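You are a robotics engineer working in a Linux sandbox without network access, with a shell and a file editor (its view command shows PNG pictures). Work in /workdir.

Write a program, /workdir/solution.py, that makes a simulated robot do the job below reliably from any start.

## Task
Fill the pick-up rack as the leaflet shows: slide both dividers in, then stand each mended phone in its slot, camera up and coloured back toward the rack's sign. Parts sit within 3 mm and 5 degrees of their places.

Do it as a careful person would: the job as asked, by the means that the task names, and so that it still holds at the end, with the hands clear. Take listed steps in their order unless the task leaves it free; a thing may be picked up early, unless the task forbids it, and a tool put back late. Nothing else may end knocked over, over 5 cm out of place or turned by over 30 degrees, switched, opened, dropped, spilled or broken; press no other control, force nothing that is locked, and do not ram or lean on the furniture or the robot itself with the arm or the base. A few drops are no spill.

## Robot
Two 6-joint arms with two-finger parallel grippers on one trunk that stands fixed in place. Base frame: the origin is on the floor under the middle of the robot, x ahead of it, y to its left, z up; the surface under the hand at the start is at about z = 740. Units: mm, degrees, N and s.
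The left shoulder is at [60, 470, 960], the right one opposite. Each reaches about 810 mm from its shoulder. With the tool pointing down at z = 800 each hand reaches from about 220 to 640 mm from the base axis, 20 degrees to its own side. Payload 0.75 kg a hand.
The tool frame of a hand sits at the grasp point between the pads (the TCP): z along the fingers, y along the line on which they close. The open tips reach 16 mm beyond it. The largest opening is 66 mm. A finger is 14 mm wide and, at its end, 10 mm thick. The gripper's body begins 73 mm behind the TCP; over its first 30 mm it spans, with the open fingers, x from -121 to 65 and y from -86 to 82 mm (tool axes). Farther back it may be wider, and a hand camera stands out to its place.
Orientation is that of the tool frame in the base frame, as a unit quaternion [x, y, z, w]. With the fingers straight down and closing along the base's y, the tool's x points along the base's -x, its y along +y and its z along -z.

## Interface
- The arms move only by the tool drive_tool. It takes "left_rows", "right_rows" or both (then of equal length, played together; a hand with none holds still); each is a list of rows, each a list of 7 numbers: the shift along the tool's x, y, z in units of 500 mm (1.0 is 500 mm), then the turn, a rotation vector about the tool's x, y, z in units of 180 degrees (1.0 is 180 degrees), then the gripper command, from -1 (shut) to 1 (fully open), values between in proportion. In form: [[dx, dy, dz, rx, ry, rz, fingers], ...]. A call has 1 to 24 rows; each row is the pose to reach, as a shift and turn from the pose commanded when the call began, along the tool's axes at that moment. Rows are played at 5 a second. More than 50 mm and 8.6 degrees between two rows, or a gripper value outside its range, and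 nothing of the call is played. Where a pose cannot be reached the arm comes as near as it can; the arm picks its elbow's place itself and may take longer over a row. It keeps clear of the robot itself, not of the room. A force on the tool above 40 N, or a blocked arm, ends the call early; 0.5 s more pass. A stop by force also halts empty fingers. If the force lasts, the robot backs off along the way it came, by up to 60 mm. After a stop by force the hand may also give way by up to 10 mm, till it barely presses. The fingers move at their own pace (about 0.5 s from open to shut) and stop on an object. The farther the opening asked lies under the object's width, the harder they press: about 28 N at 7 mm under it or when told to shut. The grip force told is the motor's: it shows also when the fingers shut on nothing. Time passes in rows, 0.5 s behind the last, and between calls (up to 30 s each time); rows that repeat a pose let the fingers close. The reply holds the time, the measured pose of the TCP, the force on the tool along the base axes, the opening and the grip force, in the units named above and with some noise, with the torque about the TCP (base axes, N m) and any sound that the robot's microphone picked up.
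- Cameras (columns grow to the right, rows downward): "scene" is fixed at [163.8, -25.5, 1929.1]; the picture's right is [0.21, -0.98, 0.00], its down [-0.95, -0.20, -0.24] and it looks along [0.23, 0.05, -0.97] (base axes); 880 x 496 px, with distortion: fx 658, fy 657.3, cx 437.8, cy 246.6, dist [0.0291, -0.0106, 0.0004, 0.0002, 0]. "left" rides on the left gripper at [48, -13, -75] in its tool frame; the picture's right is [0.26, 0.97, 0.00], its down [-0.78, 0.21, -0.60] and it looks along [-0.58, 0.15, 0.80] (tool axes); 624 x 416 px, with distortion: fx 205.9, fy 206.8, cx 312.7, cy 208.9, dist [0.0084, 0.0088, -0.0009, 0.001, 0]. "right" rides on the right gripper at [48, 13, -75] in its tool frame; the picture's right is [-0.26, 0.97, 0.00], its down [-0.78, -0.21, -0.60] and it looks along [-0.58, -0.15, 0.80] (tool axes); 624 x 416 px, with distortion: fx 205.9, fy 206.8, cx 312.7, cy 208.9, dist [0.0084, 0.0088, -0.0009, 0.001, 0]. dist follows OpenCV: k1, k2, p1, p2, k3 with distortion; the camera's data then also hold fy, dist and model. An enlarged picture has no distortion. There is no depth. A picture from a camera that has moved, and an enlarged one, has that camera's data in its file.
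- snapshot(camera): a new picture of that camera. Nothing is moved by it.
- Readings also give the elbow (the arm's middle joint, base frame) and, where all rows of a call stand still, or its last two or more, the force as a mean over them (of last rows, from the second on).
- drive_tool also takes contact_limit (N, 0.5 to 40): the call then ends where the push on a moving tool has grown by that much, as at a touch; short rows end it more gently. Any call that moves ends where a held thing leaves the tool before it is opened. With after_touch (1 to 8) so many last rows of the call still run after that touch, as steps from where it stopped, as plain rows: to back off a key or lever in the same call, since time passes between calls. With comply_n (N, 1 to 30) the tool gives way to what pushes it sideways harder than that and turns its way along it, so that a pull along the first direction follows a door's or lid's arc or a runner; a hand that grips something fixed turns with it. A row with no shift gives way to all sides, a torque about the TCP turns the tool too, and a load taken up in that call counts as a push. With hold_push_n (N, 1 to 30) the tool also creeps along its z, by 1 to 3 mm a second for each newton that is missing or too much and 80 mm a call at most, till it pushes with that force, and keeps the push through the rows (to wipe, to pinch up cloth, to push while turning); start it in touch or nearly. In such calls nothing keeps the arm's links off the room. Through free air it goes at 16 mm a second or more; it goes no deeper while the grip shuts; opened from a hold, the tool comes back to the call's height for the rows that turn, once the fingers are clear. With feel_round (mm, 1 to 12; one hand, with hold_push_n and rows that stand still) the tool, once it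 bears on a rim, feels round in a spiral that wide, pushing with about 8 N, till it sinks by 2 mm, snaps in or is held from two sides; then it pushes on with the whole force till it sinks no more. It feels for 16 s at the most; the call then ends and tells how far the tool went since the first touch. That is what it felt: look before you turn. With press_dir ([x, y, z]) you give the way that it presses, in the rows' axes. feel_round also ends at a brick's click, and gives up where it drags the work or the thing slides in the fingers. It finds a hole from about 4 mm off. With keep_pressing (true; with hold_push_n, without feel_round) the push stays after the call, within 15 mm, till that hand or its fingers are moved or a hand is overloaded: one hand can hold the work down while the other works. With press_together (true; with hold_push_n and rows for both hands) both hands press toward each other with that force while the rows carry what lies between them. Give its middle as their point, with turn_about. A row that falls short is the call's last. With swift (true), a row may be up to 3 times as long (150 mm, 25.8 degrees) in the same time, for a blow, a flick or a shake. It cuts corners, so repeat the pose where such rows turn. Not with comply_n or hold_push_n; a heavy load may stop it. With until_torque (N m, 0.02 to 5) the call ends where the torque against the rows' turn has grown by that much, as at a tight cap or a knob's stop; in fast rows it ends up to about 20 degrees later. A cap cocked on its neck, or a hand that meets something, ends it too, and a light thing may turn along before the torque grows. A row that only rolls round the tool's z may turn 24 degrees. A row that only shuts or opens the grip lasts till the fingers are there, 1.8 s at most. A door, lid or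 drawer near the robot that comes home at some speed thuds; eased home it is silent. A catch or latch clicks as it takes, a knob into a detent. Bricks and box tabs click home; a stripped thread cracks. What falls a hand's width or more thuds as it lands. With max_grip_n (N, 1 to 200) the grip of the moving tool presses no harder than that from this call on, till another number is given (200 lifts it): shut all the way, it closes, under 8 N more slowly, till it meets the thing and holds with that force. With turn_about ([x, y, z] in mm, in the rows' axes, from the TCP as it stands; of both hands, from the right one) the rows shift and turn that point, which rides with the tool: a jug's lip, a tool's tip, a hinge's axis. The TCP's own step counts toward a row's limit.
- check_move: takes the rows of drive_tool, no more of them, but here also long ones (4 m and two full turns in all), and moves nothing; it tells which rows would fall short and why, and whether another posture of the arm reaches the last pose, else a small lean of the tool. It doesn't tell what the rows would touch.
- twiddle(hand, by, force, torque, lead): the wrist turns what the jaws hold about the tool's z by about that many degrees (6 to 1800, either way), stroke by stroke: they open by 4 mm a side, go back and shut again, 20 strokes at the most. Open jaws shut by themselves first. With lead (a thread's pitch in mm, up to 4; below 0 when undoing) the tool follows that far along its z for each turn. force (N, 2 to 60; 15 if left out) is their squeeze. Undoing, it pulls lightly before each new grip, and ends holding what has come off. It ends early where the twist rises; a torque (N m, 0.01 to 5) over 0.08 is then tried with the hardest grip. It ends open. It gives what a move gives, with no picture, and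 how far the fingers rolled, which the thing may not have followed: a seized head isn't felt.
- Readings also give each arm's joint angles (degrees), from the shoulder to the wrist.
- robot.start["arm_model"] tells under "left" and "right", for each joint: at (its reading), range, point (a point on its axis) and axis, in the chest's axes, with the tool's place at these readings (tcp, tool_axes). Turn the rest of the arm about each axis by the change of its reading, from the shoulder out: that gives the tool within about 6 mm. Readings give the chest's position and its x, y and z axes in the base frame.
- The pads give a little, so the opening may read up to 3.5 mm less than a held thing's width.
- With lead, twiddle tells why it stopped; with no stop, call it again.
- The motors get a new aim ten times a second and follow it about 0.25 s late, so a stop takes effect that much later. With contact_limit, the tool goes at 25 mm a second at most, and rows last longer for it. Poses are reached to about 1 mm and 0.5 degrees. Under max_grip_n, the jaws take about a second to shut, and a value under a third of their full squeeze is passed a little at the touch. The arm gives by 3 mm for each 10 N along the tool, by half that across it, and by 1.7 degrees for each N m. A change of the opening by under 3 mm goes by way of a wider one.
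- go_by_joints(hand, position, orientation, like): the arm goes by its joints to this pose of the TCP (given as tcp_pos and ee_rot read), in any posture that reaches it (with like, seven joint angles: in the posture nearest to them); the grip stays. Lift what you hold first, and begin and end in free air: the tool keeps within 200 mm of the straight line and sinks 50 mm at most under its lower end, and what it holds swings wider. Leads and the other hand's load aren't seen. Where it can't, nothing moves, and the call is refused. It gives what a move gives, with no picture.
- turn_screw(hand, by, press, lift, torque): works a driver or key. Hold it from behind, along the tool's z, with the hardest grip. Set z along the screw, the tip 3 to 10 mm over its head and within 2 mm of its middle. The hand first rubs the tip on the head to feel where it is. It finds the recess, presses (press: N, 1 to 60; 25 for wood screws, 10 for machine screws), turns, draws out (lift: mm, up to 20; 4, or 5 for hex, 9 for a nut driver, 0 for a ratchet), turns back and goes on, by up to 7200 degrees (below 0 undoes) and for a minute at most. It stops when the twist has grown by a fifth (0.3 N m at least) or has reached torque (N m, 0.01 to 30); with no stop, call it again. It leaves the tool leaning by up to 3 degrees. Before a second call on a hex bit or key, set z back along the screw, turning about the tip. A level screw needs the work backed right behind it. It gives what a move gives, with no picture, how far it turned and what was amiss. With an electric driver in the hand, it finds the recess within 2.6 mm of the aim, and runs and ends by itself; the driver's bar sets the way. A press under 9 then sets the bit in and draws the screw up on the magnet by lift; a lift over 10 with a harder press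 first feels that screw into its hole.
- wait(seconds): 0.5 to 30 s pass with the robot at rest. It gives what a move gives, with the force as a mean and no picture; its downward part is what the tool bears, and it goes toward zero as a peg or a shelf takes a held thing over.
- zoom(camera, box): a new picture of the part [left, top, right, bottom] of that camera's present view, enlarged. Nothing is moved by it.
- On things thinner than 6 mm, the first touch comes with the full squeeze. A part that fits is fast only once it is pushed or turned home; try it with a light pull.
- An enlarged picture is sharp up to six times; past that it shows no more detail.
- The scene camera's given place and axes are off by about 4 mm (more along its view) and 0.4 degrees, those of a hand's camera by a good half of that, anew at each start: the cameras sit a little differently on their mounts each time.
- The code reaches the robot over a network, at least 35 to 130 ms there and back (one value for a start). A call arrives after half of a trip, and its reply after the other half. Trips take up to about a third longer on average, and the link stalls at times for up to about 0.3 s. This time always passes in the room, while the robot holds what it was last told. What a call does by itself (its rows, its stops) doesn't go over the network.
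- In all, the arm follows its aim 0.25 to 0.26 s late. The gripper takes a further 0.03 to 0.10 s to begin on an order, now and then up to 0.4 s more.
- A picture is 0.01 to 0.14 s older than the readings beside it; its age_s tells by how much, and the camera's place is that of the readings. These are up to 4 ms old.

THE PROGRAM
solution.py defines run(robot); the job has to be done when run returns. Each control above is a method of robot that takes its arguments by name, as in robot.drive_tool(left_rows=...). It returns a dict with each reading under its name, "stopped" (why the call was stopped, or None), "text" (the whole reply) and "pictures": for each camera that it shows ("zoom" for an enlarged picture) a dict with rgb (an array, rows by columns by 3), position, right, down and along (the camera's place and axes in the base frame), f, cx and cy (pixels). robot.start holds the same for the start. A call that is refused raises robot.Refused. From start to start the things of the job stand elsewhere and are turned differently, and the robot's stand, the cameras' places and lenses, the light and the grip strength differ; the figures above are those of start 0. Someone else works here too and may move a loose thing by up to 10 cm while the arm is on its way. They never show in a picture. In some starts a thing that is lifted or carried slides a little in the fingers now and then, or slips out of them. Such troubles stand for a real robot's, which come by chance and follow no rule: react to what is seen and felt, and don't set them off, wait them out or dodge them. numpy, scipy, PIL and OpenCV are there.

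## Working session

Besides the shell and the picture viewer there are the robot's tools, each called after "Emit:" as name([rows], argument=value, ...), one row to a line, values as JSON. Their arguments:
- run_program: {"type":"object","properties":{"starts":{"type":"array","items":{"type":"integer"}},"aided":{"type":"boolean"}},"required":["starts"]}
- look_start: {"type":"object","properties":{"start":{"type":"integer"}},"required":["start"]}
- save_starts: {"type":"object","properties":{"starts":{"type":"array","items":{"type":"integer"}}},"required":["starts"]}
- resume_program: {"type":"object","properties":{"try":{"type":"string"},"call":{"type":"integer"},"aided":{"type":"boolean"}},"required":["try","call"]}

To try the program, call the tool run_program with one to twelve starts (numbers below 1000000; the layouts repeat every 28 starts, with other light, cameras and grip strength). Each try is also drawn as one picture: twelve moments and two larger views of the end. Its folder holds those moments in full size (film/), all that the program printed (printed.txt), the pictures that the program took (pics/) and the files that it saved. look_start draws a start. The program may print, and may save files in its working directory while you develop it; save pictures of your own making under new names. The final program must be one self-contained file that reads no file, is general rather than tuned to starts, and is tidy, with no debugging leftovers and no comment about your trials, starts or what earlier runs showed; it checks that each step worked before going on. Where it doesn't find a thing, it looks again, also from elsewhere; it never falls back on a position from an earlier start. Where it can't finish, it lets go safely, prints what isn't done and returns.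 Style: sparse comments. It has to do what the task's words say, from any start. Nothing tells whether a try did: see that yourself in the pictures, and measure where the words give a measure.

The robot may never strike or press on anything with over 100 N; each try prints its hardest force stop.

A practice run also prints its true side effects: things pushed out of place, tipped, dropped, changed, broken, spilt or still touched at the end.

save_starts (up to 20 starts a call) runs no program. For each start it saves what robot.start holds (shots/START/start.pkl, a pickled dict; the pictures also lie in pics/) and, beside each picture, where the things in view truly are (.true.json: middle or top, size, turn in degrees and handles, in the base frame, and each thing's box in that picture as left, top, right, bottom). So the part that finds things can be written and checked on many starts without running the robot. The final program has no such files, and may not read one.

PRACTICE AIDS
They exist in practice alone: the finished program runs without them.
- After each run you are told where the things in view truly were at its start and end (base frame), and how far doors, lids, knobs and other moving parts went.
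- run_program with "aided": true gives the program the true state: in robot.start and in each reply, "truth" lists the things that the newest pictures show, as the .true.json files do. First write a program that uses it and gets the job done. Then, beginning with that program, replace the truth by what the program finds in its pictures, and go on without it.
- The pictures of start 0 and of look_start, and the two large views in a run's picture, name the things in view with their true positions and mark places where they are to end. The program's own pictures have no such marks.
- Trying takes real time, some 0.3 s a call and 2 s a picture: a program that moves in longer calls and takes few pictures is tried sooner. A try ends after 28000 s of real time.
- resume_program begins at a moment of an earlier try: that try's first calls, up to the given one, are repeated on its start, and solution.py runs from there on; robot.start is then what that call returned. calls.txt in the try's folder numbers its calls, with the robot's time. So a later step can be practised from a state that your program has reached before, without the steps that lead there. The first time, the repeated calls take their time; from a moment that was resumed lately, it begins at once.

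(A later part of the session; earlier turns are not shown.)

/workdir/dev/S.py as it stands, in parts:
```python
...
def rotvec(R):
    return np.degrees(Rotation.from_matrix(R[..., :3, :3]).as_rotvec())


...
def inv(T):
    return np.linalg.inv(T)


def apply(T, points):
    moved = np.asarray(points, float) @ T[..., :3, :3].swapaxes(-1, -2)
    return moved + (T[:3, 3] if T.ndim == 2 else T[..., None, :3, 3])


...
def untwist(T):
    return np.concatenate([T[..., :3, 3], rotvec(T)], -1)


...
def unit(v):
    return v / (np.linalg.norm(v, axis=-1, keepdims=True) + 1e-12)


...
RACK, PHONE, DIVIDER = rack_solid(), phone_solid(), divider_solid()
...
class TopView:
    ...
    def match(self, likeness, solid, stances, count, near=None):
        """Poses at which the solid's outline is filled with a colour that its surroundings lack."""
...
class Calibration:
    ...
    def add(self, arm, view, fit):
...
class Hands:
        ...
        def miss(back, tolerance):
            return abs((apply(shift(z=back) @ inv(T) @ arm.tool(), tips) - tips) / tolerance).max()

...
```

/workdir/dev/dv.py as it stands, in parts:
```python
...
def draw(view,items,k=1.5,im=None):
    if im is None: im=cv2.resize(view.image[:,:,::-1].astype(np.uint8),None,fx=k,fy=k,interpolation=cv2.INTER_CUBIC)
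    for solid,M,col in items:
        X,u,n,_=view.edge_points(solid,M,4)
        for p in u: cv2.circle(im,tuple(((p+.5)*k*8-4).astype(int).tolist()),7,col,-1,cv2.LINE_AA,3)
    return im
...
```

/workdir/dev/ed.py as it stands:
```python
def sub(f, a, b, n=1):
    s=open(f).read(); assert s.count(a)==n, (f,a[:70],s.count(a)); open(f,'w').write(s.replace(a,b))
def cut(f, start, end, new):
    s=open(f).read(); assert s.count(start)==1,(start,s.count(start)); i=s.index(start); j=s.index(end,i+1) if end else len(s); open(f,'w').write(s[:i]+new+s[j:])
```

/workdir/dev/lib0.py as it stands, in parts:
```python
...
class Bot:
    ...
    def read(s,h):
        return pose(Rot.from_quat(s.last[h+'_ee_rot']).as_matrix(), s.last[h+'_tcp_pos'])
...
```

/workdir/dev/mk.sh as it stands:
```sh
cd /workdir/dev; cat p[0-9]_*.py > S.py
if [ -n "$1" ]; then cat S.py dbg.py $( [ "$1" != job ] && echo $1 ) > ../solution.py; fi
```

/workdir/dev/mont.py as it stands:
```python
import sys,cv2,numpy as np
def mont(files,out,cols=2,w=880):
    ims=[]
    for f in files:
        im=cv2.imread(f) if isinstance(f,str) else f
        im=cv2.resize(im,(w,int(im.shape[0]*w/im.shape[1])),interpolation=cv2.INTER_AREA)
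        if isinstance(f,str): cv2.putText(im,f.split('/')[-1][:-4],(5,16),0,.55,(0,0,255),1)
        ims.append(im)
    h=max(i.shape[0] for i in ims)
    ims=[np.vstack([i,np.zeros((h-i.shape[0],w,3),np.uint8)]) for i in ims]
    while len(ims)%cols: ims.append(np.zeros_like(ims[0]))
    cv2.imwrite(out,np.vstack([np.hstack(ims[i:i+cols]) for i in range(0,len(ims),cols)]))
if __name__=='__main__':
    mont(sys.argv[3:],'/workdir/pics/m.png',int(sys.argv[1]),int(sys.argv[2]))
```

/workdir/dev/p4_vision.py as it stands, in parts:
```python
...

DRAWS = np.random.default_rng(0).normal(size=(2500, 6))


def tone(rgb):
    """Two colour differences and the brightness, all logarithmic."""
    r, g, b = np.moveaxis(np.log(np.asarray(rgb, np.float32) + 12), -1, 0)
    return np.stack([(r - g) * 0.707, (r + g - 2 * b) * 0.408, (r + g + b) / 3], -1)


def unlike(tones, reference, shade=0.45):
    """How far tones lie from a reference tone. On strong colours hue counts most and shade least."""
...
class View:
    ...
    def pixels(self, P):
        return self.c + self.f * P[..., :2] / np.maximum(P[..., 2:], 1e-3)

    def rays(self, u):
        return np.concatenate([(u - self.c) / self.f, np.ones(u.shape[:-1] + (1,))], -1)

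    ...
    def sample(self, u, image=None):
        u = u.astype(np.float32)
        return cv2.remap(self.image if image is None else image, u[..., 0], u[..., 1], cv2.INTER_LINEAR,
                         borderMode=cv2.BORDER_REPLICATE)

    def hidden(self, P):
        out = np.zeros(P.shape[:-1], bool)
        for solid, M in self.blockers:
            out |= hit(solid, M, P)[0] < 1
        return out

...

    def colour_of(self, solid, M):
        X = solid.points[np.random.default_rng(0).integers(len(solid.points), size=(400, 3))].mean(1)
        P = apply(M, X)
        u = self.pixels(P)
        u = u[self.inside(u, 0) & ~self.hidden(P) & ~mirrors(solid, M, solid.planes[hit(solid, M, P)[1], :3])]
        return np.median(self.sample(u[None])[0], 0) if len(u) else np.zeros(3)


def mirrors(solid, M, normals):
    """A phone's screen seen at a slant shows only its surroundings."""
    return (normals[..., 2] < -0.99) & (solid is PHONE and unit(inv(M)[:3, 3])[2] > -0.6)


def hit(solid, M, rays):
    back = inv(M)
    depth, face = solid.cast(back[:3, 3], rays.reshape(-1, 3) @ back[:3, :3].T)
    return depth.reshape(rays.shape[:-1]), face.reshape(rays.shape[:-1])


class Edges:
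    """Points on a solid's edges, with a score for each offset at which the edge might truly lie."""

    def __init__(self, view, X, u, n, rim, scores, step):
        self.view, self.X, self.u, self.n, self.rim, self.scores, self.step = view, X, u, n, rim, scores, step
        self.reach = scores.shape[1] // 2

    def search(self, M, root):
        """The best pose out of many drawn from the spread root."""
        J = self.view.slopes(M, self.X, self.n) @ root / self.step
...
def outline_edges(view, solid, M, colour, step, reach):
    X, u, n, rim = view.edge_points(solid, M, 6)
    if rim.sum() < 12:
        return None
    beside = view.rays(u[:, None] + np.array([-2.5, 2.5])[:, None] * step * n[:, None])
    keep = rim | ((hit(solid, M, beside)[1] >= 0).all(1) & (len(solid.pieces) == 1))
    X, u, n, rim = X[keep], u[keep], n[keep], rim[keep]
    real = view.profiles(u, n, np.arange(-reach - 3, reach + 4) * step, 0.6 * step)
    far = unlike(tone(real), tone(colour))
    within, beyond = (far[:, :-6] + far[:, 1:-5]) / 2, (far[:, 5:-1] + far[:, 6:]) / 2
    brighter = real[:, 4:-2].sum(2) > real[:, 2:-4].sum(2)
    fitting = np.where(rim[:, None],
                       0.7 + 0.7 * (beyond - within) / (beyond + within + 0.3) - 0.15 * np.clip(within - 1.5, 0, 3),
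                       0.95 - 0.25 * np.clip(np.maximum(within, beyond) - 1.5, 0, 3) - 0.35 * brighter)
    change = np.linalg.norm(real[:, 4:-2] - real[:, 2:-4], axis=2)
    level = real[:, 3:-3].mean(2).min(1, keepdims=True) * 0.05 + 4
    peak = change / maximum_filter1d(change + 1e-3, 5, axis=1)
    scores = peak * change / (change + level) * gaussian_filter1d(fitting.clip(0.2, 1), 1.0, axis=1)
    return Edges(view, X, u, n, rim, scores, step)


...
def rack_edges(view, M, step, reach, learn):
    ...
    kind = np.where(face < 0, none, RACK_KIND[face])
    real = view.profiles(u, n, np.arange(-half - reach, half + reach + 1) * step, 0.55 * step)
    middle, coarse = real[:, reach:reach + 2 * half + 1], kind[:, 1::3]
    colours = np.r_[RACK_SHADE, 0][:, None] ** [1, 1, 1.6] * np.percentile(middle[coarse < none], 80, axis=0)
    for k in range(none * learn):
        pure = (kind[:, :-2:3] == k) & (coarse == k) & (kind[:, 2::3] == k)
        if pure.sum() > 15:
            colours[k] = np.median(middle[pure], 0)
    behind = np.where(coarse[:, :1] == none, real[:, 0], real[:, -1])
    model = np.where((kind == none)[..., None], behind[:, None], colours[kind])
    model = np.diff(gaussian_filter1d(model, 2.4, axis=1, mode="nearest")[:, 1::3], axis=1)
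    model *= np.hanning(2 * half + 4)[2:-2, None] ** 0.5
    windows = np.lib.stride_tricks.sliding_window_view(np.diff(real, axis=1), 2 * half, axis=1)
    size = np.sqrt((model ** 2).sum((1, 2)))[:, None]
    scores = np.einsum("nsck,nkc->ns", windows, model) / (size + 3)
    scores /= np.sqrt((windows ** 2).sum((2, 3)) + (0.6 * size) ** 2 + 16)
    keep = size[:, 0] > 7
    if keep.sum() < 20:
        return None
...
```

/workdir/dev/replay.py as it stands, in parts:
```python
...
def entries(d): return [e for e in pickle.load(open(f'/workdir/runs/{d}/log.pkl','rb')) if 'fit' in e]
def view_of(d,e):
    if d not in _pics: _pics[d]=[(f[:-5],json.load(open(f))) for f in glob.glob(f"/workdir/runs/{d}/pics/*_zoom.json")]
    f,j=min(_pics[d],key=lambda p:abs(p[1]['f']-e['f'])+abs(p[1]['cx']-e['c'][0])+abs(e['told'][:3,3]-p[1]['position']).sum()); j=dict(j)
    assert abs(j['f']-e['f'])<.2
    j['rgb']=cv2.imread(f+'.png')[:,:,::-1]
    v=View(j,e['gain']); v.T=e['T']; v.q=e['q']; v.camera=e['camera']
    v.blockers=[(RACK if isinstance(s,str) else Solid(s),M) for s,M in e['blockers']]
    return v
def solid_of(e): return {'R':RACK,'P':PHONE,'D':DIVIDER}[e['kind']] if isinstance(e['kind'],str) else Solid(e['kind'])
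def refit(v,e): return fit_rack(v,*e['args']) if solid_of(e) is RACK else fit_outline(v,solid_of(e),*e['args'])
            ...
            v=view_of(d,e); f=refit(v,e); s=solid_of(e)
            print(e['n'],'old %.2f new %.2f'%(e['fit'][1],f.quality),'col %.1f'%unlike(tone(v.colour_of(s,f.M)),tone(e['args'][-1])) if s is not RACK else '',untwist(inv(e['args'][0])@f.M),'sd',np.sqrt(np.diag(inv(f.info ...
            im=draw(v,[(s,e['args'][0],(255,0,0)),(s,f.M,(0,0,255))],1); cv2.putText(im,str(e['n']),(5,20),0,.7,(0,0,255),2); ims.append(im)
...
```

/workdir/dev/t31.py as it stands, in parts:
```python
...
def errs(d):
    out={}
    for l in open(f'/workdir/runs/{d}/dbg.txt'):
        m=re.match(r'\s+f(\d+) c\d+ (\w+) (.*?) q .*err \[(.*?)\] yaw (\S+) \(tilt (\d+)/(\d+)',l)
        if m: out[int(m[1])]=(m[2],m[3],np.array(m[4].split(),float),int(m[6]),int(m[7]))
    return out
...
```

```bash
cd /workdir/runs; grep -E "scene rack q" 016_start5/dbg.txt | sed 's/  */ /g' | cut -c1-120 | sed -n 12,22p; python3 ../dev/mont.py 3 640 016_start10/f315_* 016_start9/f153_* 016_start5/f369_* 016_start10/f181_* $(ls 016_start5/f37[1-2]_*)
```

```text
 f369 c595 scene rack q 0.04 d [-3. 9.9 -3. 0.4 -0.4 1. ] err [ 13.3 -47.6 1.5] yaw 10.2 (tilt 1/0)
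 f370 c595 scene rack q 0.07 d [-19.6 13.2 -3.5 1.4 -0.5 0.8] err [ 6.3 -32.3 1. ] yaw 10.0 (tilt 2/0)
 f371 c596 scene rack q 0.10 d [-0.2 14.1 -4.8 -0.7 -1.1 -3.5] err [-17.6 -8.6 -4.3] yaw 170.5 (tilt 1/0)
 f372 c596 scene rack q 0.34 d [ 0.8 -3.9 -2.2 -1. -0.4 6.1] err [-6.8 -4.4 -1.7] yaw 0.1 (tilt 1/0)
 f373 c597 scene rack q 0.35 d [ 0.7 -5.6 2.2 -2.4 0.5 4.2] err [287.1 190.6 2.7] yaw 161.2 (tilt 2/0)
 f374 c597 scene rack q 0.39 d [-0.3 3.6 5.6 1.5 -0.9 4.1] err [285.8 190.6 6.1] yaw -18.9 (tilt 2/0)
 f375 c598 scene rack q 0.08 d [-1. -4.9 7.5 0.3 -0.5 0.3] err [-59.7 864.6 8. ] yaw -117.7 (tilt 1/0)
 f376 c598 scene rack q 0.12 d [ 1.8 5.3 10.2 -0.8 -0.9 2.5] err [-60.1 865.4 10.7] yaw 64.5 (tilt 1/0)
 f377 c599 scene rack q 0.05 d [-12.2 -3.6 -2. 0.1 -1.6 -0.5] err [-80. -48.3 -1.5] yaw 115.5 (tilt 2/0)
 f378 c599 scene rack q 0.06 d [-9.1 13. 4.8 -0.3 -1.7 -0.4] err [-57.1 -36. 5.3] yaw -64.4 (tilt 2/0)
 f381 c603 scene rack q 0.10 d [-1.2 13.7 -3.7 -0.4 0.2 -2.8] err [-17. -8.3 -3.2] yaw 171.2 (tilt 0/0)
```

View /workdir/pics/m.png

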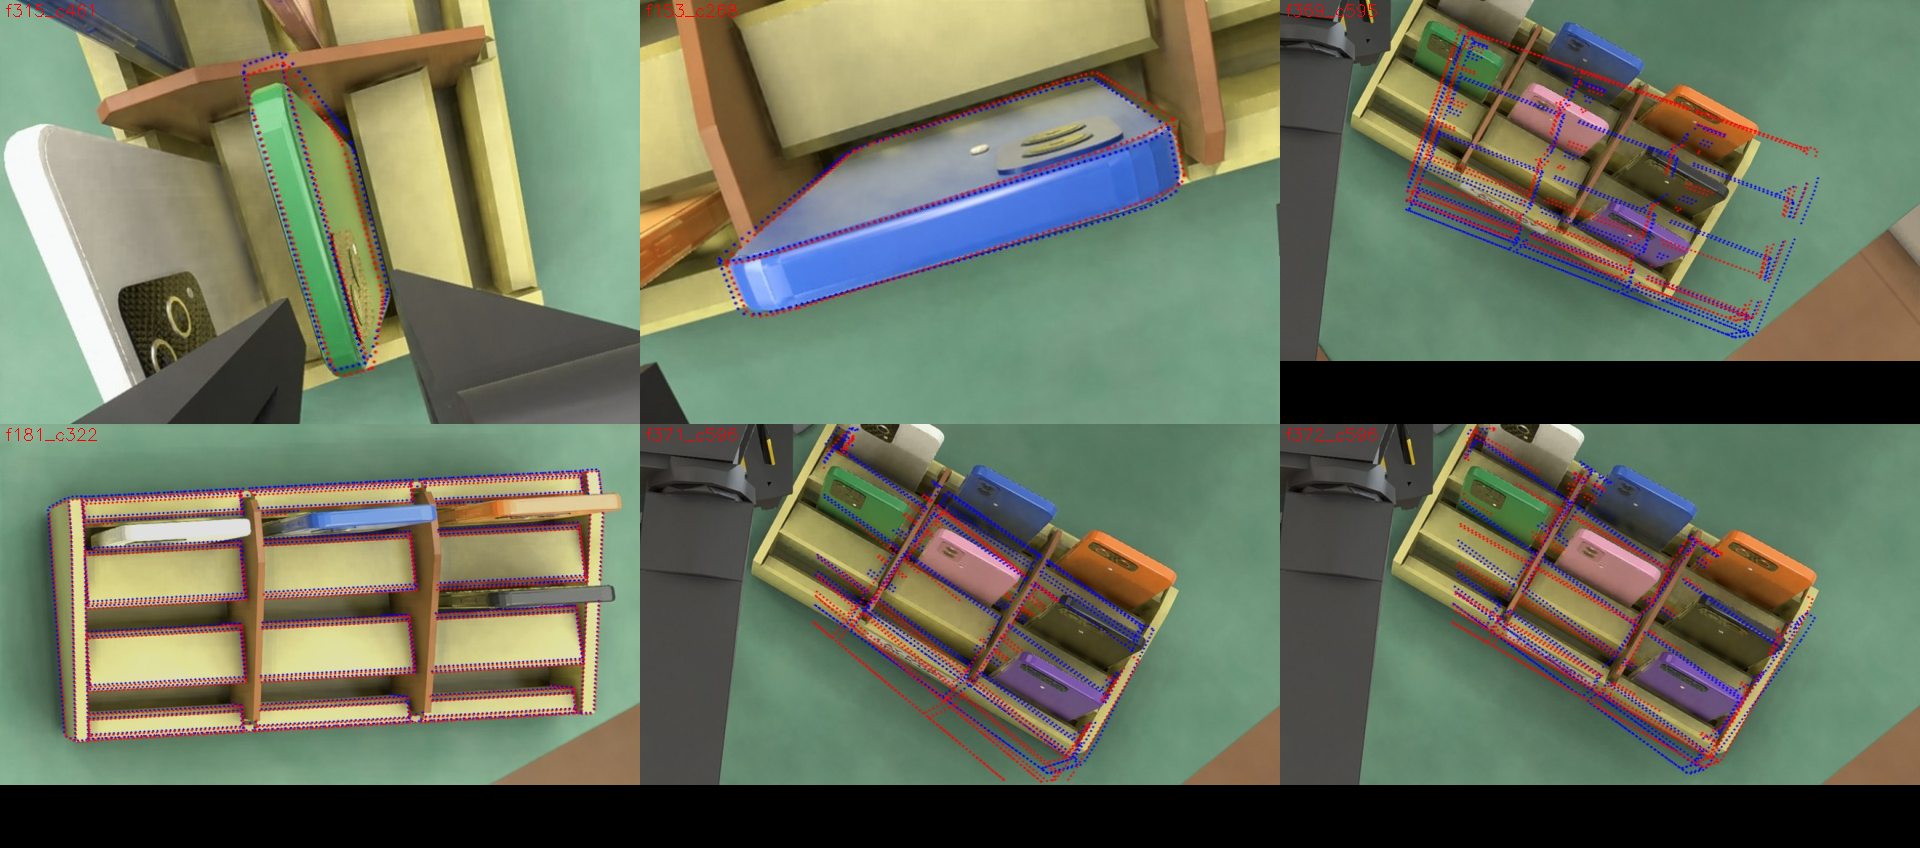

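```bash
cd /workdir/runs; ls; ls 016_start1 | grep -v "^f[0-9]"; for d in 01[3-6]_start*; do echo == $d; grep MOVED $d/dbg.txt | sed 's/  */ /g' | awk '{k=$3; if (c[k]++<1) print}' | cut -c1-130 | head -5; done
```

```text
002_start0
003_start0
004_start0
005_start0
005_start2
005_start3
005_start4
006_start10
006_start11
006_start13
006_start5
006_start7
006_start8
007_start0
007_start7
008_start11
009_start11
010_start11
010_start2
011_start11
012_start11
013_start11
014_start1
014_start5
015_start1
015_start10
015_start5
016_start1
016_start10
016_start5
016_start9
calls.txt
dbg.txt
film
film.png
log.pkl
pics
printed.txt
solution.py
== 013_start11
== 014_start1
== 014_start5
== 015_start1
 MOVED c112 pick-up rack [518.0, -257.0, 788.0] -64.0 -> [521.0, -256.0, 788.0] -63.0 tilt 0
 MOVED c247 divider stand [329.0, -99.0, 752.0] -59.0 -> [329.0, -104.0, 756.0] -55.0 tilt 6
== 015_start10
 MOVED c133 divider stand [340.0, -186.0, 752.0] -105.0 -> [338.0, -190.0, 752.0] -105.0 tilt 0
 MOVED c206 orange mended phone [587.0, -356.0, 849.0] -24.0 -> [585.0, -355.0, 846.0] -24.0 tilt 90
 MOVED c284 pick-up rack [494.0, -357.0, 788.0] -24.0 -> [490.0, -356.0, 788.0] -23.0 tilt 0
 MOVED c346 white mended phone [427.0, -286.0, 852.0] -23.0 -> [429.0, -288.0, 847.0] -23.0 tilt 90
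== 015_start5
 MOVED c189 pick-up rack [471.0, -333.0, 788.0] -56.0 -> [474.0, -331.0, 788.0] -57.0 tilt 0
== 016_start1
 MOVED c135 divider stand [329.0, -99.0, 752.0] -59.0 -> [329.0, -102.0, 752.0] -60.0 tilt 0
 MOVED c306 white mended phone [516.0, -163.0, 849.0] -64.0 -> [517.0, -165.0, 846.0] -64.0 tilt 90
 MOVED c421 pick-up rack [518.0, -257.0, 788.0] -64.0 -> [521.0, -256.0, 790.0] -63.0 tilt 2
 MOVED c421 orange mended phone [590.0, -314.0, 847.0] -64.0 -> [595.0, -310.0, 847.0] -63.0 tilt 88
== 016_start10
 MOVED c230 white mended phone [315.0, 178.0, 755.0] -68.0 -> [316.0, 175.0, 755.0] -69.0 tilt 9
 MOVED c612 yellow mended phone [582.0, 86.0, 755.0] -103.0 -> [584.0, 84.0, 756.0] -102.0 tilt 1
 MOVED c647 pick-up rack [494.0, -357.0, 788.0] -24.0 -> [502.0, -214.0, 788.0] -34.0 tilt 0
 MOVED c647 blue mended phone [510.0, -321.0, 846.0] -23.0 -> [524.0, -182.0, 847.0] -34.0 tilt 91
 MOVED c647 orange mended phone [587.0, -354.0, 846.0] -24.0 -> [595.0, -227.0, 846.0] -34.0 tilt 90
== 016_start5
 MOVED c118 divider stand [342.0, -99.0, 752.0] -115.0 -> [339.0, -102.0, 752.0] -115.0 tilt 0
 MOVED c127 pick-up rack [471.0, -333.0, 788.0] -56.0 -> [474.0, -331.0, 788.0] -56.0 tilt 0
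 MOVED c334 black mended phone [519.0, -402.0, 830.0] -56.0 -> [521.0, -405.0, 828.0] -56.0 tilt 90
 MOVED c429 blue mended phone [505.0, -309.0, 847.0] -56.0 -> [503.0, -312.0, 847.0] -57.0 tilt 95
 MOVED c548 purple mended phone [483.0, -422.0, 814.0] -57.0 -> [484.0, -423.0, 810.0] -57.0 tilt 90
== 016_start9
 MOVED c199 orange mended phone [481.0, -421.0, 850.0] -41.0 -> [483.0, -423.0, 847.0] -41.0 tilt 89
 MOVED c441 pick-up rack [391.0, -397.0, 788.0] -41.0 -> [477.0, -266.0, 809.0] -23.0 tilt 28
 MOVED c441 white mended phone [354.0, -312.0, 849.0] -41.0 -> [416.0, -169.0, 840.0] -22.0 tilt 57
 MOVED c441 blue mended phone [418.0, -367.0, 846.0] -41.0 -> [502.0, -205.0, 840.0] -23.0 tilt 57
 MOVED c441 divider stand [357.0, -181.0, 752.0] -78.0 -> [347.0, -156.0, 752.0] -70.0 tilt 0
```

```bash
cd /workdir/dev; mkdir -p old/v5; cp p[0-9]_*.py dbg.py old/v5/; cat t31.py; cat dv.py; cat ed.py; cat fake.py | head -60; cat t17.py
```

```text
from replay import *
import S,sys,re
def errs(d):
    out={}
    for l in open(f'/workdir/runs/{d}/dbg.txt'):
        m=re.match(r'\s+f(\d+) c\d+ (\w+) (.*?) q .*err \[(.*?)\] yaw (\S+) \(tilt (\d+)/(\d+)',l)
        if m: out[int(m[1])]=(m[2],m[3],np.array(m[4].split(),float),int(m[6]),int(m[7]))
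    return out
def regrow(v,g):
    s,M=v.blockers[0]; w=2*(abs(s.corners[1][:,1]).min()+1.5)
    v.blockers[0]=(fingers_solid(w,g),M); return w
if __name__=='__main__':
  for d in ['015_start10','014_start1','014_start5']:
    E=errs(d); rack=np.zeros(3)
    for e in entries(d):
        if e['n'] not in E: continue
        cam,name,err,t0,t1=E[e['n']]
        if name=='rack' and cam=='right': rack=err
        if cam=='right' and 'phone' in name and t1>85 and e['fit'][1]>.45 and e['fit'][0][2,3]<135 and e['args'][1][1,1]>3:
            v=view_of(d,e); row=[]
            for g in (1.5,0.8,0.3,0):
                v=view_of(d,e); w=regrow(v,g); f=refit(v,e)
                T=v.T@f.M
                row.append('%.2f %s'%(f.quality,((err+(T-v.T@e['fit'][0])[:3,3]-rack)@T[:3,:3]).round(1)))
            if w<12: print(d[-7:],e['n'],name[:5],' | '.join(row))
from S import *
from data import *
from mont import mont
import time
np.set_printoptions(suppress=True,linewidth=200,precision=2)
def nominal(h):
    return twist(np.array([48,-12.8,-75,-31.14,-23.99,72.42]) if h=='left' else np.array([48,12.8,-75,-25.67,-33.42,100.78]))
def handview(e,h,w=66):
    v=View(pic(e)); v.read=v.told@inv(nominal(h))
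    v.blockers=[(fingers_solid(w,3),inv(nominal(h)))]
    return v
def draw(view,items,k=1.5,im=None):
    if im is None: im=cv2.resize(view.image[:,:,::-1].astype(np.uint8),None,fx=k,fy=k,interpolation=cv2.INTER_CUBIC)
    for solid,M,col in items:
        X,u,n,_=view.edge_points(solid,M,4)
        for p in u: cv2.circle(im,tuple(((p+.5)*k*8-4).astype(int).tolist()),7,col,-1,cv2.LINE_AA,3)
    return im
def truth_rack(tr):
    t=[t for t in tr if t['name']=='pick-up rack'][0]; return pose(rz(t['yaw']),[*t['centre'][:2],740])
def truth_phone(tr,c):
    t=[t for t in tr if t['name']==c+' mended phone'][0]; return pose(rz(t['yaw']),t['centre']),t['tilt']
def sub(f, a, b, n=1):
    s=open(f).read(); assert s.count(a)==n, (f,a[:70],s.count(a)); open(f,'w').write(s.replace(a,b))
def cut(f, start, end, new):
    s=open(f).read(); assert s.count(start)==1,(start,s.count(start)); i=s.index(start); j=s.index(end,i+1) if end else len(s); open(f,'w').write(s[:i]+new+s[j:])
"""Kinematic stand-in: perfect arms, perfect looks."""
from dv import *
import S, json, glob, pickle
def truth(s):
    T={}
    for f in sorted(glob.glob(f'/workdir/shots/{s}/pics/*.true.json')):
        for t in json.load(open(f))['things']: T[t['name'],tuple(t.get('centre',()))]=t
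    return list(T.values())
class Fake:
    class Refused(Exception): pass
    def __init__(s,n):
        s.start=pickle.load(open(f'/workdir/shots/{n}/start.pkl','rb')); s.state={k:v for k,v in s.start.items() if k!='pictures'}; s.state['stopped']=None; s.rows=0; s.calls=0
        s.T={h:pose(Rotation.from_quat(s.start[h+'_ee_rot']).as_matrix(),s.start[h+'_tcp_pos']) for h in SIDES}
    def drive_tool(s,**k):
        for h in SIDES:
            rows=k.get(h+'_rows')
            if rows:
                R=np.array(rows)[:,:6]*([500]*3+[180]*3); P=[np.eye(4)]+[twist(r) for r in R]
                assert len(rows)<=24
                for a,b in zip(P,P[1:]):
                    d=apart(a,b); assert d[0]<50 and d[1]<8.6,d
                s.T[h]=s.T[h]@P[-1]; s.rows+=len(rows); s.calls+=1
                s.state[h+'_tcp_pos']=s.T[h][:3,3]; s.state[h+'_ee_rot']=Rotation.from_matrix(s.T[h][:3,:3]).as_quat()
                s.state[h+'_joint angles']=np.insert(inverse(h,s.T[h])*MIRROR[h],2,0)
                s.state[h+'_gripper_width']=max((rows[-1][6]+1)*33,s.held.get(h,0) if rows[-1][6]<-0.9 else 0)
        return s.state
    held={}
def make(n,rng=None):
    r=Fake(n); j=Job(r); b=j.bench; tr=truth(n)
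    for a in j.arms: a.lag[:]=0; a.learn_lag=lambda *x:None
    b.rack.expect(truth_rack(tr))
    for t in b.phones:
        try: P,tilt=truth_phone(tr,t.colour)
        except IndexError: continue
        if tilt>1:
            e=[x for x in tr if x['name']==t.colour+' mended phone'][0]; dz=e['foot_top_z'][1]-e['foot_top_z'][0]-8
            P=P@pose(rx(tilt) if abs(dz-125*np.sin(np.radians(tilt)))<abs(dz-59*np.sin(np.radians(tilt))) else ry(tilt))
        t.expect(P)
    D=[pose(rz(t['yaw']),[*t['centre'][:2],744]) for t in tr if t['name']=='rack divider']
    for t,T,x in zip(b.dividers,D,(-GROOVE_X,GROOVE_X)): t.expect(T); t.place=shift(x,0,GROOVE_FLOOR)
    v=View(r.start['pictures']['scene']); v.image*=TopView(v).white_balance(); top=TopView(v)
    b.survey_table(top); b.survey_printer(top)
    j.look=lambda *a,**k:None; j.inspect_load=lambda *a,**k:None; j.go_beside=lambda t:None; b.note=lambda *a:None; j.view_divider=lambda t:None; j.check=lambda t:(setattr(t,"seat",t.place),t.expect(b.rack.pose@t.place))
    co=j.close_on
    def close_on(arm,thing,grasp,look): r.held[arm.side]=grasp.width; co(arm,thing,grasp,look)
    j.close_on=close_on
    return j,r
from fake import *
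import sys,builtins
S.print=lambda *a,**k:None
for n in map(int,sys.argv[1:]):
    j,r=make(n); t0=time.time(); out=[]
    for a in j.arms: j.park(a,860)
    ho=j.hand_over; cnt=[0]
    def h(*a): cnt[0]+=1; return ho(*a)
    j.hand_over=h
    for t in [t for g in [j.bench.dividers]+j.bench.rows for t in sorted(g,key=j.reach,reverse=True)]:
        if t.pose is None: out.append('?'); continue
        cnt[0]=0
        try: j.place(t); out.append(str(cnt[0])+'E'*(j.right.grasp.width>20))
        except Trouble as e:
            import traceback; fr=traceback.extract_tb(e.__traceback__)
            out.append('[%s: %s @%s]'%(t.name,e,'>'.join(f.name for f in fr[1:] if f.name not in('h',))))
            for a in j.arms: a.load=None; a.q=a.aim=a.joints(PARK[a.side]); r.T[a.side]=PARK[a.side]; r.state[a.side+'_joint angles']=np.insert(a.q*MIRROR[a.side],2,0); r.state[a.side+'_tcp_pos']=PARK[a.side][:3,3]; r.state[a.side+'_ee_rot']=Rotation.from_matrix(PARK[a.side][:3,:3]).as_quat()
            t.expect(j.rack.pose@t.place); t.seat=t.place
    print(n,' '.join(out),'rows',r.rows,'calls',r.calls,'cpu',round(time.time()-t0),flush=True)
```

```bash
cd /workdir/dev; cat > e1.py <<'EOF'
from ed import *
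cut('p4_vision.py','    def colour_of(self, solid, M):','def mirrors(','''    def colour_of(self, solid, M):
        """Taken from the faces that are seen most squarely, since gloss pales the others."""
        corners = np.clip(self.pixels(apply(M, solid.points)), 0, self.size - 1)
        u = corners.min(0) + np.ptp(corners, axis=0) * SCATTER
        depth, square = facing(solid, M, self.rays(u))
        u, depth, square = u[square > 0], depth[square > 0], square[square > 0]
        shown = ~self.hidden(self.rays(u) * depth[:, None])
        if shown.sum() < 5:
            return np.zeros(3)
        return np.median(self.sample(u[None, shown & (square >= min(0.5, np.sort(square[shown])[-5] * 0.8))])[0], 0)


''')
sub('p4_vision.py','''DRAWS = np.random.default_rng(0).normal(size=(2500, 6))
''','''DRAWS, SCATTER = np.random.default_rng(0).normal(size=(2500, 6)), np.random.default_rng(0).random((1500, 2))
''')
sub('p4_vision.py','''class Edges:
''','''def facing(solid, M, rays):
    """Where rays meet a solid and the cosine of their slant: 0 on a phone's screen and -1 for a miss."""
    depth, face = hit(solid, M, rays)
    normal = solid.planes[face, :3]
    square = -(normal @ M[:3, :3].T * unit(rays)).sum(-1) * ((normal[..., 2] > -0.99) | (solid is not PHONE))
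    return depth, np.where(face < 0, -1, square)


class Edges:
''')
sub('p4_vision.py','''    keep = rim | ((hit(solid, M, beside)[1] >= 0).all(1) & (len(solid.pieces) == 1))
    X, u, n, rim = X[keep], u[keep], n[keep], rim[keep]
''','''    square = facing(solid, M, beside)[1]
    keep = rim | ((square >= 0).all(1) & (len(solid.pieces) == 1))
    X, u, n, rim, square = X[keep], u[keep], n[keep], rim[keep], np.where(rim, square[:, 0], square.min(1))[keep]
''')
sub('p4_vision.py','''    change = np.linalg.norm(real[:, 4:-2]''','''    if solid is PHONE:
        fitting += (GL[0] - fitting) * np.clip((GL[1] - abs(square[:, None])) / GL[2], 0, 1)
    change = np.linalg.norm(real[:, 4:-2]''')
sub('p4_vision.py','''def tone(rgb):''','''GL = [0.8, 0.45, 0.2]
def tone(rgb):''')
EOF
python3 e1.py; sh mk.sh
cat > t40.py <<'EOF'
# replay hand-camera phone fits, old vs new
from t31 import *
from multiprocessing import Pool
import os
RUNS=['016_start1','016_start5','016_start10','016_start9']
def kind_of(e,name):
    r=e['args'][1]
    held=e['fit'][0][2,3]<140 and np.sqrt((r@r.T)[3,3])<4.5
    return r
def work(d):
    E=errs(d); out=[]; rack=np.zeros(3); lines=open(f'/workdir/runs/{d}/dbg.txt').read().split('\n')
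    checks={int(re.match(r'\s+f(\d+)',lines[i-1])[1]) for i,l in enumerate(lines) if 'CHECK' in l or 'does not stand' in l}
    oq={int(m[1]):float(m[2]) for m in (re.match(r'\s+f(\d+) .* q (\S+)',l) for l in lines) if m}
    seen=set()
    for e in entries(d):
        if e['n'] not in E: continue
        cam,name,err,t0,t1=E[e['n']]
        if name=='rack' and cam=='right': rack=err
        if cam=='scene' or 'phone' not in name or np.linalg.norm(err)>14: continue
        first=e['call'] not in seen; seen.add(e['call'])
        inhand=np.linalg.norm(e['fit'][0][:3,3])<150 and t1>85
        k='check' if e['n'] in checks else ('slot1' if first else 'slot6') if inhand else 'rest' if t1<20 else 'air'
        v=view_of(d,e); f=refit(v,e); T=v.T@f.M; T0=v.T@e['fit'][0]
        col=unlike(tone(v.colour_of(PHONE,f.M)),tone(e['args'][-1]))
        ref=rack*(t1>85)
        out.append((d,e['n'],k,name[:-6],oq[e['n']],f.quality,col,*((err-ref)@T[:3,:3]),*((err+(T-T0)[:3,3]-ref)@T[:3,:3])))
    return out
if __name__=='__main__':
    if len(sys.argv)>1: S.GL[:]=map(float,sys.argv[1:])
    R=sum(Pool(4).map(work,RUNS),[])
    for k in ('rest','air','slot1','slot6','check'):
        A=np.array([r[4:] for r in R if r[2]==k],float)
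        print(k,len(A),'oldq',np.percentile(A[:,0],[0,10,50]),'newq',np.percentile(A[:,1],[0,10,50]),'col',np.percentile(A[:,2],[50,90,100]),'old rms',np.sqrt((A[:,3:6]**2).mean(0)),'new rms',np.sqrt((A[:,6:]**2).mean(0)))
    pickle.dump(R,open('t40.pkl','wb'))
EOF
nproc; time python3 t40.py
```

```text
2
rest 130 oldq [0.35 0.81 0.91] newq [0.34 0.78 0.91] col [0.26 0.73 1.52] old rms [2.1  2.75 2.33] new rms [2.15 2.7  2.33]
air 159 oldq [0.2  0.67 0.85] newq [0.21 0.72 0.85] col [0.51 1.31 3.47] old rms [2.1  3.15 2.81] new rms [2.17 3.35 2.73]
slot1 112 oldq [0.15 0.35 0.73] newq [0.25 0.63 0.81] col [0.49 1.23 2.16] old rms [2.76 4.26 1.71] new rms [2.83 4.54 1.62]
slot6 124 oldq [0.22 0.37 0.7 ] newq [0.35 0.61 0.81] col [0.52 1.27 2.13] old rms [2.6  4.31 1.68] new rms [2.35 4.59 1.6 ]
check 23 oldq [0.13 0.6  0.73] newq [0.4  0.64 0.79] col [0.55 1.01 1.17] old rms [0.86 0.82 1.48] new rms [1.4  0.86 1.53]
real	0m50.044s
user	1m37.779s
sys	0m0.856s
```

```bash
cd /workdir/dev; python3 -c "
import pickle,numpy as np
np.set_printoptions(suppress=True,linewidth=200,precision=1)
R=pickle.load(open('t40.pkl','rb'))
for r in R:
    if r[2]=='check': print(r[0][4:],r[1],r[3],'q %.2f %.2f col %.1f'%r[4:7],np.array(r[7:10]),np.array(r[10:]))
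print()
for r in R:
    if r[2]=='slot1' and (r[5]<.6 or abs(r[10])>2.5): print(r[0][4:],r[1],r[3],'q %.2f %.2f col %.1f'%r[4:7],np.array(r[7:10]),np.array(r[10:]))
"
```

```text
start1 151 orange q 0.85 0.84 col 0.3 [-0.3 -0.2  1.8] [-0.3 -0.2  1.8]
start1 160 orange q 0.73 0.75 col 0.6 [-0.7  0.9  1.3] [2.1 0.9 1.6]
start1 206 white q 0.80 0.85 col 0.5 [ 0.6  0.1 -0.4] [ 0.7  0.1 -0.3]
start5 113 orange q 0.86 0.87 col 0.5 [-0.3 -0.3 -1.5] [-0.3 -0.3 -1.5]
start5 134 blue q 0.69 0.81 col 0.5 [-1.4 -0.2 -0.4] [-0.8 -0.4 -0.4]
start5 155 white q 0.84 0.86 col 0.6 [ 0.4 -0.2 -1.3] [ 0.4 -0.2 -1.3]
start5 231 black q 0.62 0.62 col 0.9 [-1.5  0.1 -1.4] [-5.4  0.1 -1.6]
start5 248 black q 0.59 0.70 col 1.1 [-2.  -3.3 -1.2] [-1.4 -3.5 -1.8]
start5 281 pink q 0.78 0.84 col 0.6 [-1.  -0.7 -0.8] [ 0.4 -0.4 -0.3]
start5 293 pink q 0.75 0.82 col 0.6 [-0.1 -0.  -0.3] [-0.1 -0.  -0.4]
start5 314 green q 0.68 0.76 col 1.0 [ 0.7  0.3 -0.9] [ 0.6  0.3 -0.9]
start5 346 purple q 0.67 0.76 col 0.4 [-0.6 -0.3 -2.3] [ 1.9 -0.3 -2.7]
start10 110 orange q 0.72 0.75 col 0.4 [-0.5 -0.1  0.1] [-0.1 -0.3  0.2]
start10 131 blue q 0.71 0.83 col 0.3 [-0.1 -0.4 -1.7] [-0.  -0.5 -1.9]
start10 155 white q 0.84 0.86 col 0.6 [-0.2 -0.5 -1.4] [-0.2 -0.5 -1.5]
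start10 178 black q 0.74 0.77 col 1.2 [ 0.3 -0.6 -1.2] [ 0.1 -0.7 -1. ]
start10 230 pink q 0.64 0.77 col 0.4 [ 1.1 -0.  -2.5] [ 0.3 -0.1 -2.8]
start10 315 green q 0.14 0.60 col 0.6 [ 0.4 -0.4 -1.9] [ 0.2 -0.6 -0.4]
start10 446 purple q 0.70 0.79 col 0.6 [ 0.7 -1.2 -3.2] [ 0.6 -1.2 -3.3]
start9 115 orange q 0.84 0.83 col 0.1 [ 0.6 -0.4 -0.8] [ 0.6 -0.4 -0.8]
start9 124 orange q 0.81 0.79 col 0.1 [ 1.3  0.1 -1.5] [ 1.3  0.1 -1.5]
start9 153 blue q 0.13 0.40 col 0.1 [-0.7  0.1  0.1] [-0.5 -0.2  0.3]
start9 237 white q 0.82 0.84 col 0.6 [ 0.8 -0.1 -1.2] [ 0.9 -0.  -1.1]

start1 138 orange q 0.78 0.82 col 0.5 [-2.8 -0.9 -0. ] [-2.6 -2.3 -0.1]
start1 222 blue q 0.39 0.72 col 0.4 [  0.5 -13.1   0.1] [ 2.9 -3.5  0.7]
start1 229 blue q 0.20 0.72 col 0.3 [-5.1 -1.8 -0.4] [-2.7 -2.2  1.5]
start1 269 blue q 0.53 0.59 col 1.2 [14.7 -4.5  8.2] [14.5 -4.6  8. ]
start1 278 blue q 0.84 0.82 col 1.1 [4.5 3.7 2.3] [4.5 3.8 2.3]
start1 282 blue q 0.80 0.80 col 0.8 [3.3 2.5 2.4] [3.3 2.4 2.4]
start1 289 blue q 0.28 0.72 col 0.4 [  6.9 -10.8   3.3] [ 7.1 -2.8  3.1]
start1 309 blue q 0.24 0.25 col 2.2 [-10.5  -2.6  -3.7] [-9.3 13.9 -3.6]
start5 174 black q 0.60 0.61 col 1.1 [-2.1 -2.2 -1.6] [-4.2 -1.4 -0.9]
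start5 187 black q 0.54 0.43 col 1.2 [-8.4 -3.8 -2. ] [-11.5  -1.1  -2.5]
start5 194 black q 0.51 0.59 col 1.2 [-2.6 -5.3  0.3] [-2.7 -5.4  0.2]
start5 199 black q 0.59 0.40 col 2.0 [-1.2 -4.8  0. ] [-12.2  -5.4  -0.1]
start5 206 black q 0.53 0.59 col 1.3 [-3.5 -4.  -1.5] [-2.6 -4.4 -1.6]
start5 211 black q 0.55 0.61 col 1.5 [-5.9 -3.2 -1.5] [-5.9 -3.4 -1.3]
start5 218 black q 0.53 0.59 col 1.3 [-1.9 -5.8 -1.5] [-2.  -5.6 -1. ]
start5 357 yellow q 0.82 0.83 col 0.8 [ 2.5 -7.8 -1.7] [ 2.5 -7.8 -1.6]
start10 300 green q 0.49 0.73 col 0.2 [-2.   0.9 -0.7] [-3.2  0.6  1. ]
start10 304 green q 0.32 0.60 col 0.4 [ 6.2 -0.8 -1.6] [ 6.2 -3.1 -0.3]
```

```bash
cd /workdir/dev; cat > rp.py <<'EOF'
from replay import *
import sys
ims=[]
for a in sys.argv[1:]:
    d,ns=a.split(':'); d=d if '_' in d else '016_start'+d
    for e in entries(d):
        if str(e['n']) in ns.split(','):
            v=view_of(d,e); f=refit(v,e); s=solid_of(e)
            print(d,e['n'],'old %.2f new %.2f'%(e['fit'][1],f.quality),untwist(inv(e['fit'][0])@f.M),'sd',np.sqrt(np.diag(inv(f.information+inv(e['args'][1]@e['args'][1].T)))))
            im=draw(v,[(s,e['fit'][0],(255,0,0)),(s,f.M,(0,0,255))],1); cv2.putText(im,str(e['n']),(5,20),0,.7,(0,0,255),2); ims.append(im)
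mont(ims,'/workdir/pics/m.png',3,640)
EOF
python3 rp.py 1:160 5:231,346,174,248 9:153
```

```text
016_start1 160 old 0.73 new 0.75 [2.87 0.01 0.25 0.3  0.9  0.23] sd [0.25 0.38 0.1  0.1  0.16 0.21]
016_start5 174 old 0.60 new 0.61 [-1.99  0.86  0.67 -0.7  -0.1  -2.38] sd [1.07 1.41 0.5  0.36 0.44 0.83]
016_start5 231 old 0.62 new 0.62 [-3.9  -0.01 -0.2   0.21  0.    0.07] sd [0.33 0.39 0.23 0.2  0.24 0.21]
016_start5 248 old 0.59 new 0.70 [ 0.7  -0.19 -0.64  0.38 -0.91  0.03] sd [0.32 0.38 0.23 0.2  0.21 0.21]
016_start5 346 old 0.67 new 0.76 [ 2.58  0.03 -0.37  0.34  0.18 -0.08] sd [0.31 0.4  0.25 0.23 0.2  0.2 ]
016_start9 153 old 0.21 new 0.40 [ 0.23 -0.31  0.19 -0.67 -0.85  0.03] sd [0.17 0.3  0.16 0.14 0.1  0.19]
```

View /workdir/pics/m.png

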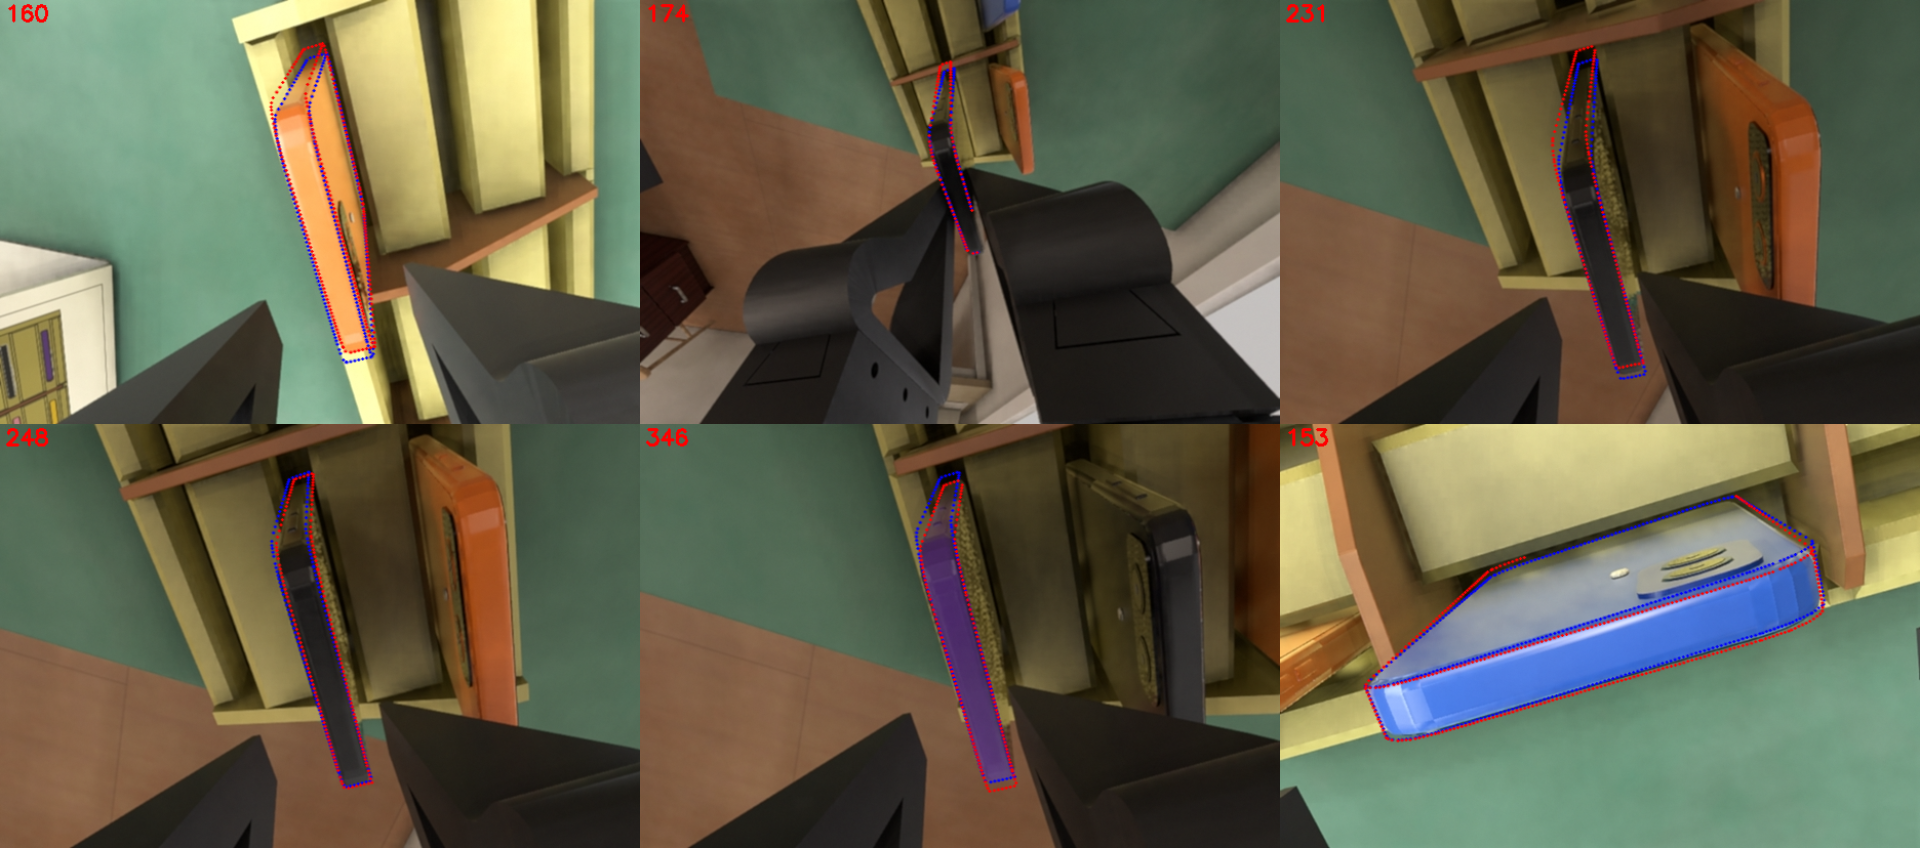

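```bash
cd /workdir/dev; cat > e2.py <<'EOF'
from ed import *
sub('p4_vision.py','''    behind = np.where(coarse[:, :1] == none, real[:, 0], real[:, -1])
    model = np.where((kind == none)[..., None], behind[:, None], colours[kind])
''','''    light = (middle.sum(2) * (coarse < none)).sum(1) / (colours[coarse].sum((1, 2)) + 1)
    model = colours[kind] * light.clip(GL[3 + learn], GL[5 + learn])[:, None, None]
    behind = np.where(coarse[:, :1] == none, real[:, 0], real[:, -1])
    model = np.where((kind == none)[..., None], behind[:, None], model)
''')
sub('p4_vision.py','GL = [0.8, 0.45, 0.2]','GL = [0.8, 0.45, 0.2, 1, 1, 1, 1]')
EOF
python3 e2.py; sh mk.sh
cat > t41.py <<'EOF'
# replay rack fits
from t31 import *
from multiprocessing import Pool
RUNS=['016_start5','016_start10','016_start9','016_start1']
def work(d):
    E=errs(d); out=[]; seen=set()
    for e in entries(d):
        if e['n'] not in E: continue
        cam,name,err,t0,t1=E[e['n']]
        if name!='rack' or (e['call'] in seen and cam!='scene') or e['call']>(590 if d=='016_start5' else 640 if d=='016_start10' else 350 if d=='016_start1' else 438): continue
        seen.add(e['call'])
        v=view_of(d,e); f=refit(v,e); T=v.T@f.M; T0=v.T@e['fit'][0]
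        bad=np.linalg.norm(err[:2])>12 or e['fit'][1]<.45 and cam=='scene' and e['call']<20
        if cam=='scene' and not bad and e['fit'][1]<.45: bad=True
        out.append((d,e['n'],'bad' if bad else cam,e['fit'][1],f.quality,*(err@T[:3,:3]),*((err+(T-T0)[:3,3])@T[:3,:3]),*rotvec(T0)[:2],np.degrees(np.arccos(min(1,T0[2,2]))),np.degrees(np.arccos(min(1,T[2,2])))))
    return out
if __name__=='__main__':
    if len(sys.argv)>1: S.GL[3:]=map(float,sys.argv[1:])
    R=sum(Pool(2).map(work,RUNS),[])
    for k in ('right','scene','bad'):
        A=np.array([r[3:] for r in R if r[2]==k],float)
        print(k,len(A),'oldq',np.percentile(A[:,0],[0,10,50,90,100]),'newq',np.percentile(A[:,1],[0,10,50,90,100]),'old rms',np.sqrt((A[:,2:5]**2).mean(0)),'new rms',np.sqrt((A[:,5:8]**2).mean(0)),'tilt',A[:,-2:].mean(0))
    pickle.dump(R,open('t41.pkl','wb'))
EOF
time python3 t41.py 1 0.3 1 1.3;  python3 t41.py 0.4 0.3 1.2 1.3
```

```text
right 151 oldq [0.45 0.56 0.74 0.8  0.84] newq [0.51 0.59 0.75 0.81 0.84] old rms [1.63 0.99 2.43] new rms [1.63 1.01 2.32] tilt [0.49 0.48]
scene 46 oldq [0.54 0.55 0.65 0.75 0.76] newq [0.4  0.58 0.67 0.75 0.77] old rms [1.97 1.75 4.25] new rms [2.05 1.7  4.15] tilt [0.53 0.57]
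bad 65 oldq [0.02 0.03 0.14 0.32 0.77] newq [0.03 0.08 0.16 0.32 0.77] old rms [227.35 293.82  13.09] new rms [226.82 293.49  12.25] tilt [2.01 1.93]
right 151 oldq [0.45 0.56 0.74 0.8  0.84] newq [0.5  0.6  0.75 0.81 0.84] old rms [1.63 0.99 2.43] new rms [1.64 1.   2.26] tilt [0.49 0.48]
scene 46 oldq [0.54 0.55 0.65 0.75 0.76] newq [0.36 0.58 0.69 0.76 0.77] old rms [1.98 1.76 4.24] new rms [2.26 1.69 3.88] tilt [0.53 0.55]
bad 65 oldq [0.02 0.03 0.14 0.32 0.77] newq [0.03 0.06 0.17 0.35 0.76] old rms [228.42 293.12   9.74] new rms [228.08 293.71   9.27] tilt [2.01 1.46]
real	0m55.806s
user	1m41.046s
sys	0m7.143s
```

```bash
cd /workdir/dev; python3 -c "
import pickle,numpy as np
np.set_printoptions(suppress=True,linewidth=200,precision=1)
R=pickle.load(open('t41.pkl','rb'))
for r in R:
    if r[2]=='scene' and r[4]<.57 or r[2]=='bad' and r[4]>.36: print(r[0][4:],r[1],r[2],'q %.2f %.2f'%r[3:5],np.array(r[5:8]),np.array(r[8:11]))
"; grep -c . /workdir/runs/016_start5/calls.txt; ls /workdir/runs/016_start5/pics | tail -3;  ls /workdir/runs/016_start5/pics | wc -l; grep -n "AREA\|zoom" /workdir/runs/016_start5/calls.txt | sed -n '1,3p'; grep -E "^ *(594|595|596)" /workdir/runs/016_start5/calls.txt | cut -c1-200
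```

```text
start10 1 bad q 0.38 0.40 [-5.3 -3.7  2.8] [-5.4 -3.9  1.7]
start1 30 bad q 0.77 0.76 [-12.6   3.1   0.9] [-12.6   3.1   0.9]
start1 165 scene q 0.74 0.36 [-1.1 -2.1  2.3] [0.5 0.9 0.3]
631
679_zoom.png
680_zoom.json
680_zoom.png
520
3:3 7.9 s zoom
4:4 8.3 s zoom
5:5 8.9 s zoom
594 758.0 s zoom
595 758.2 s zoom
596 759.7 s zoom
```

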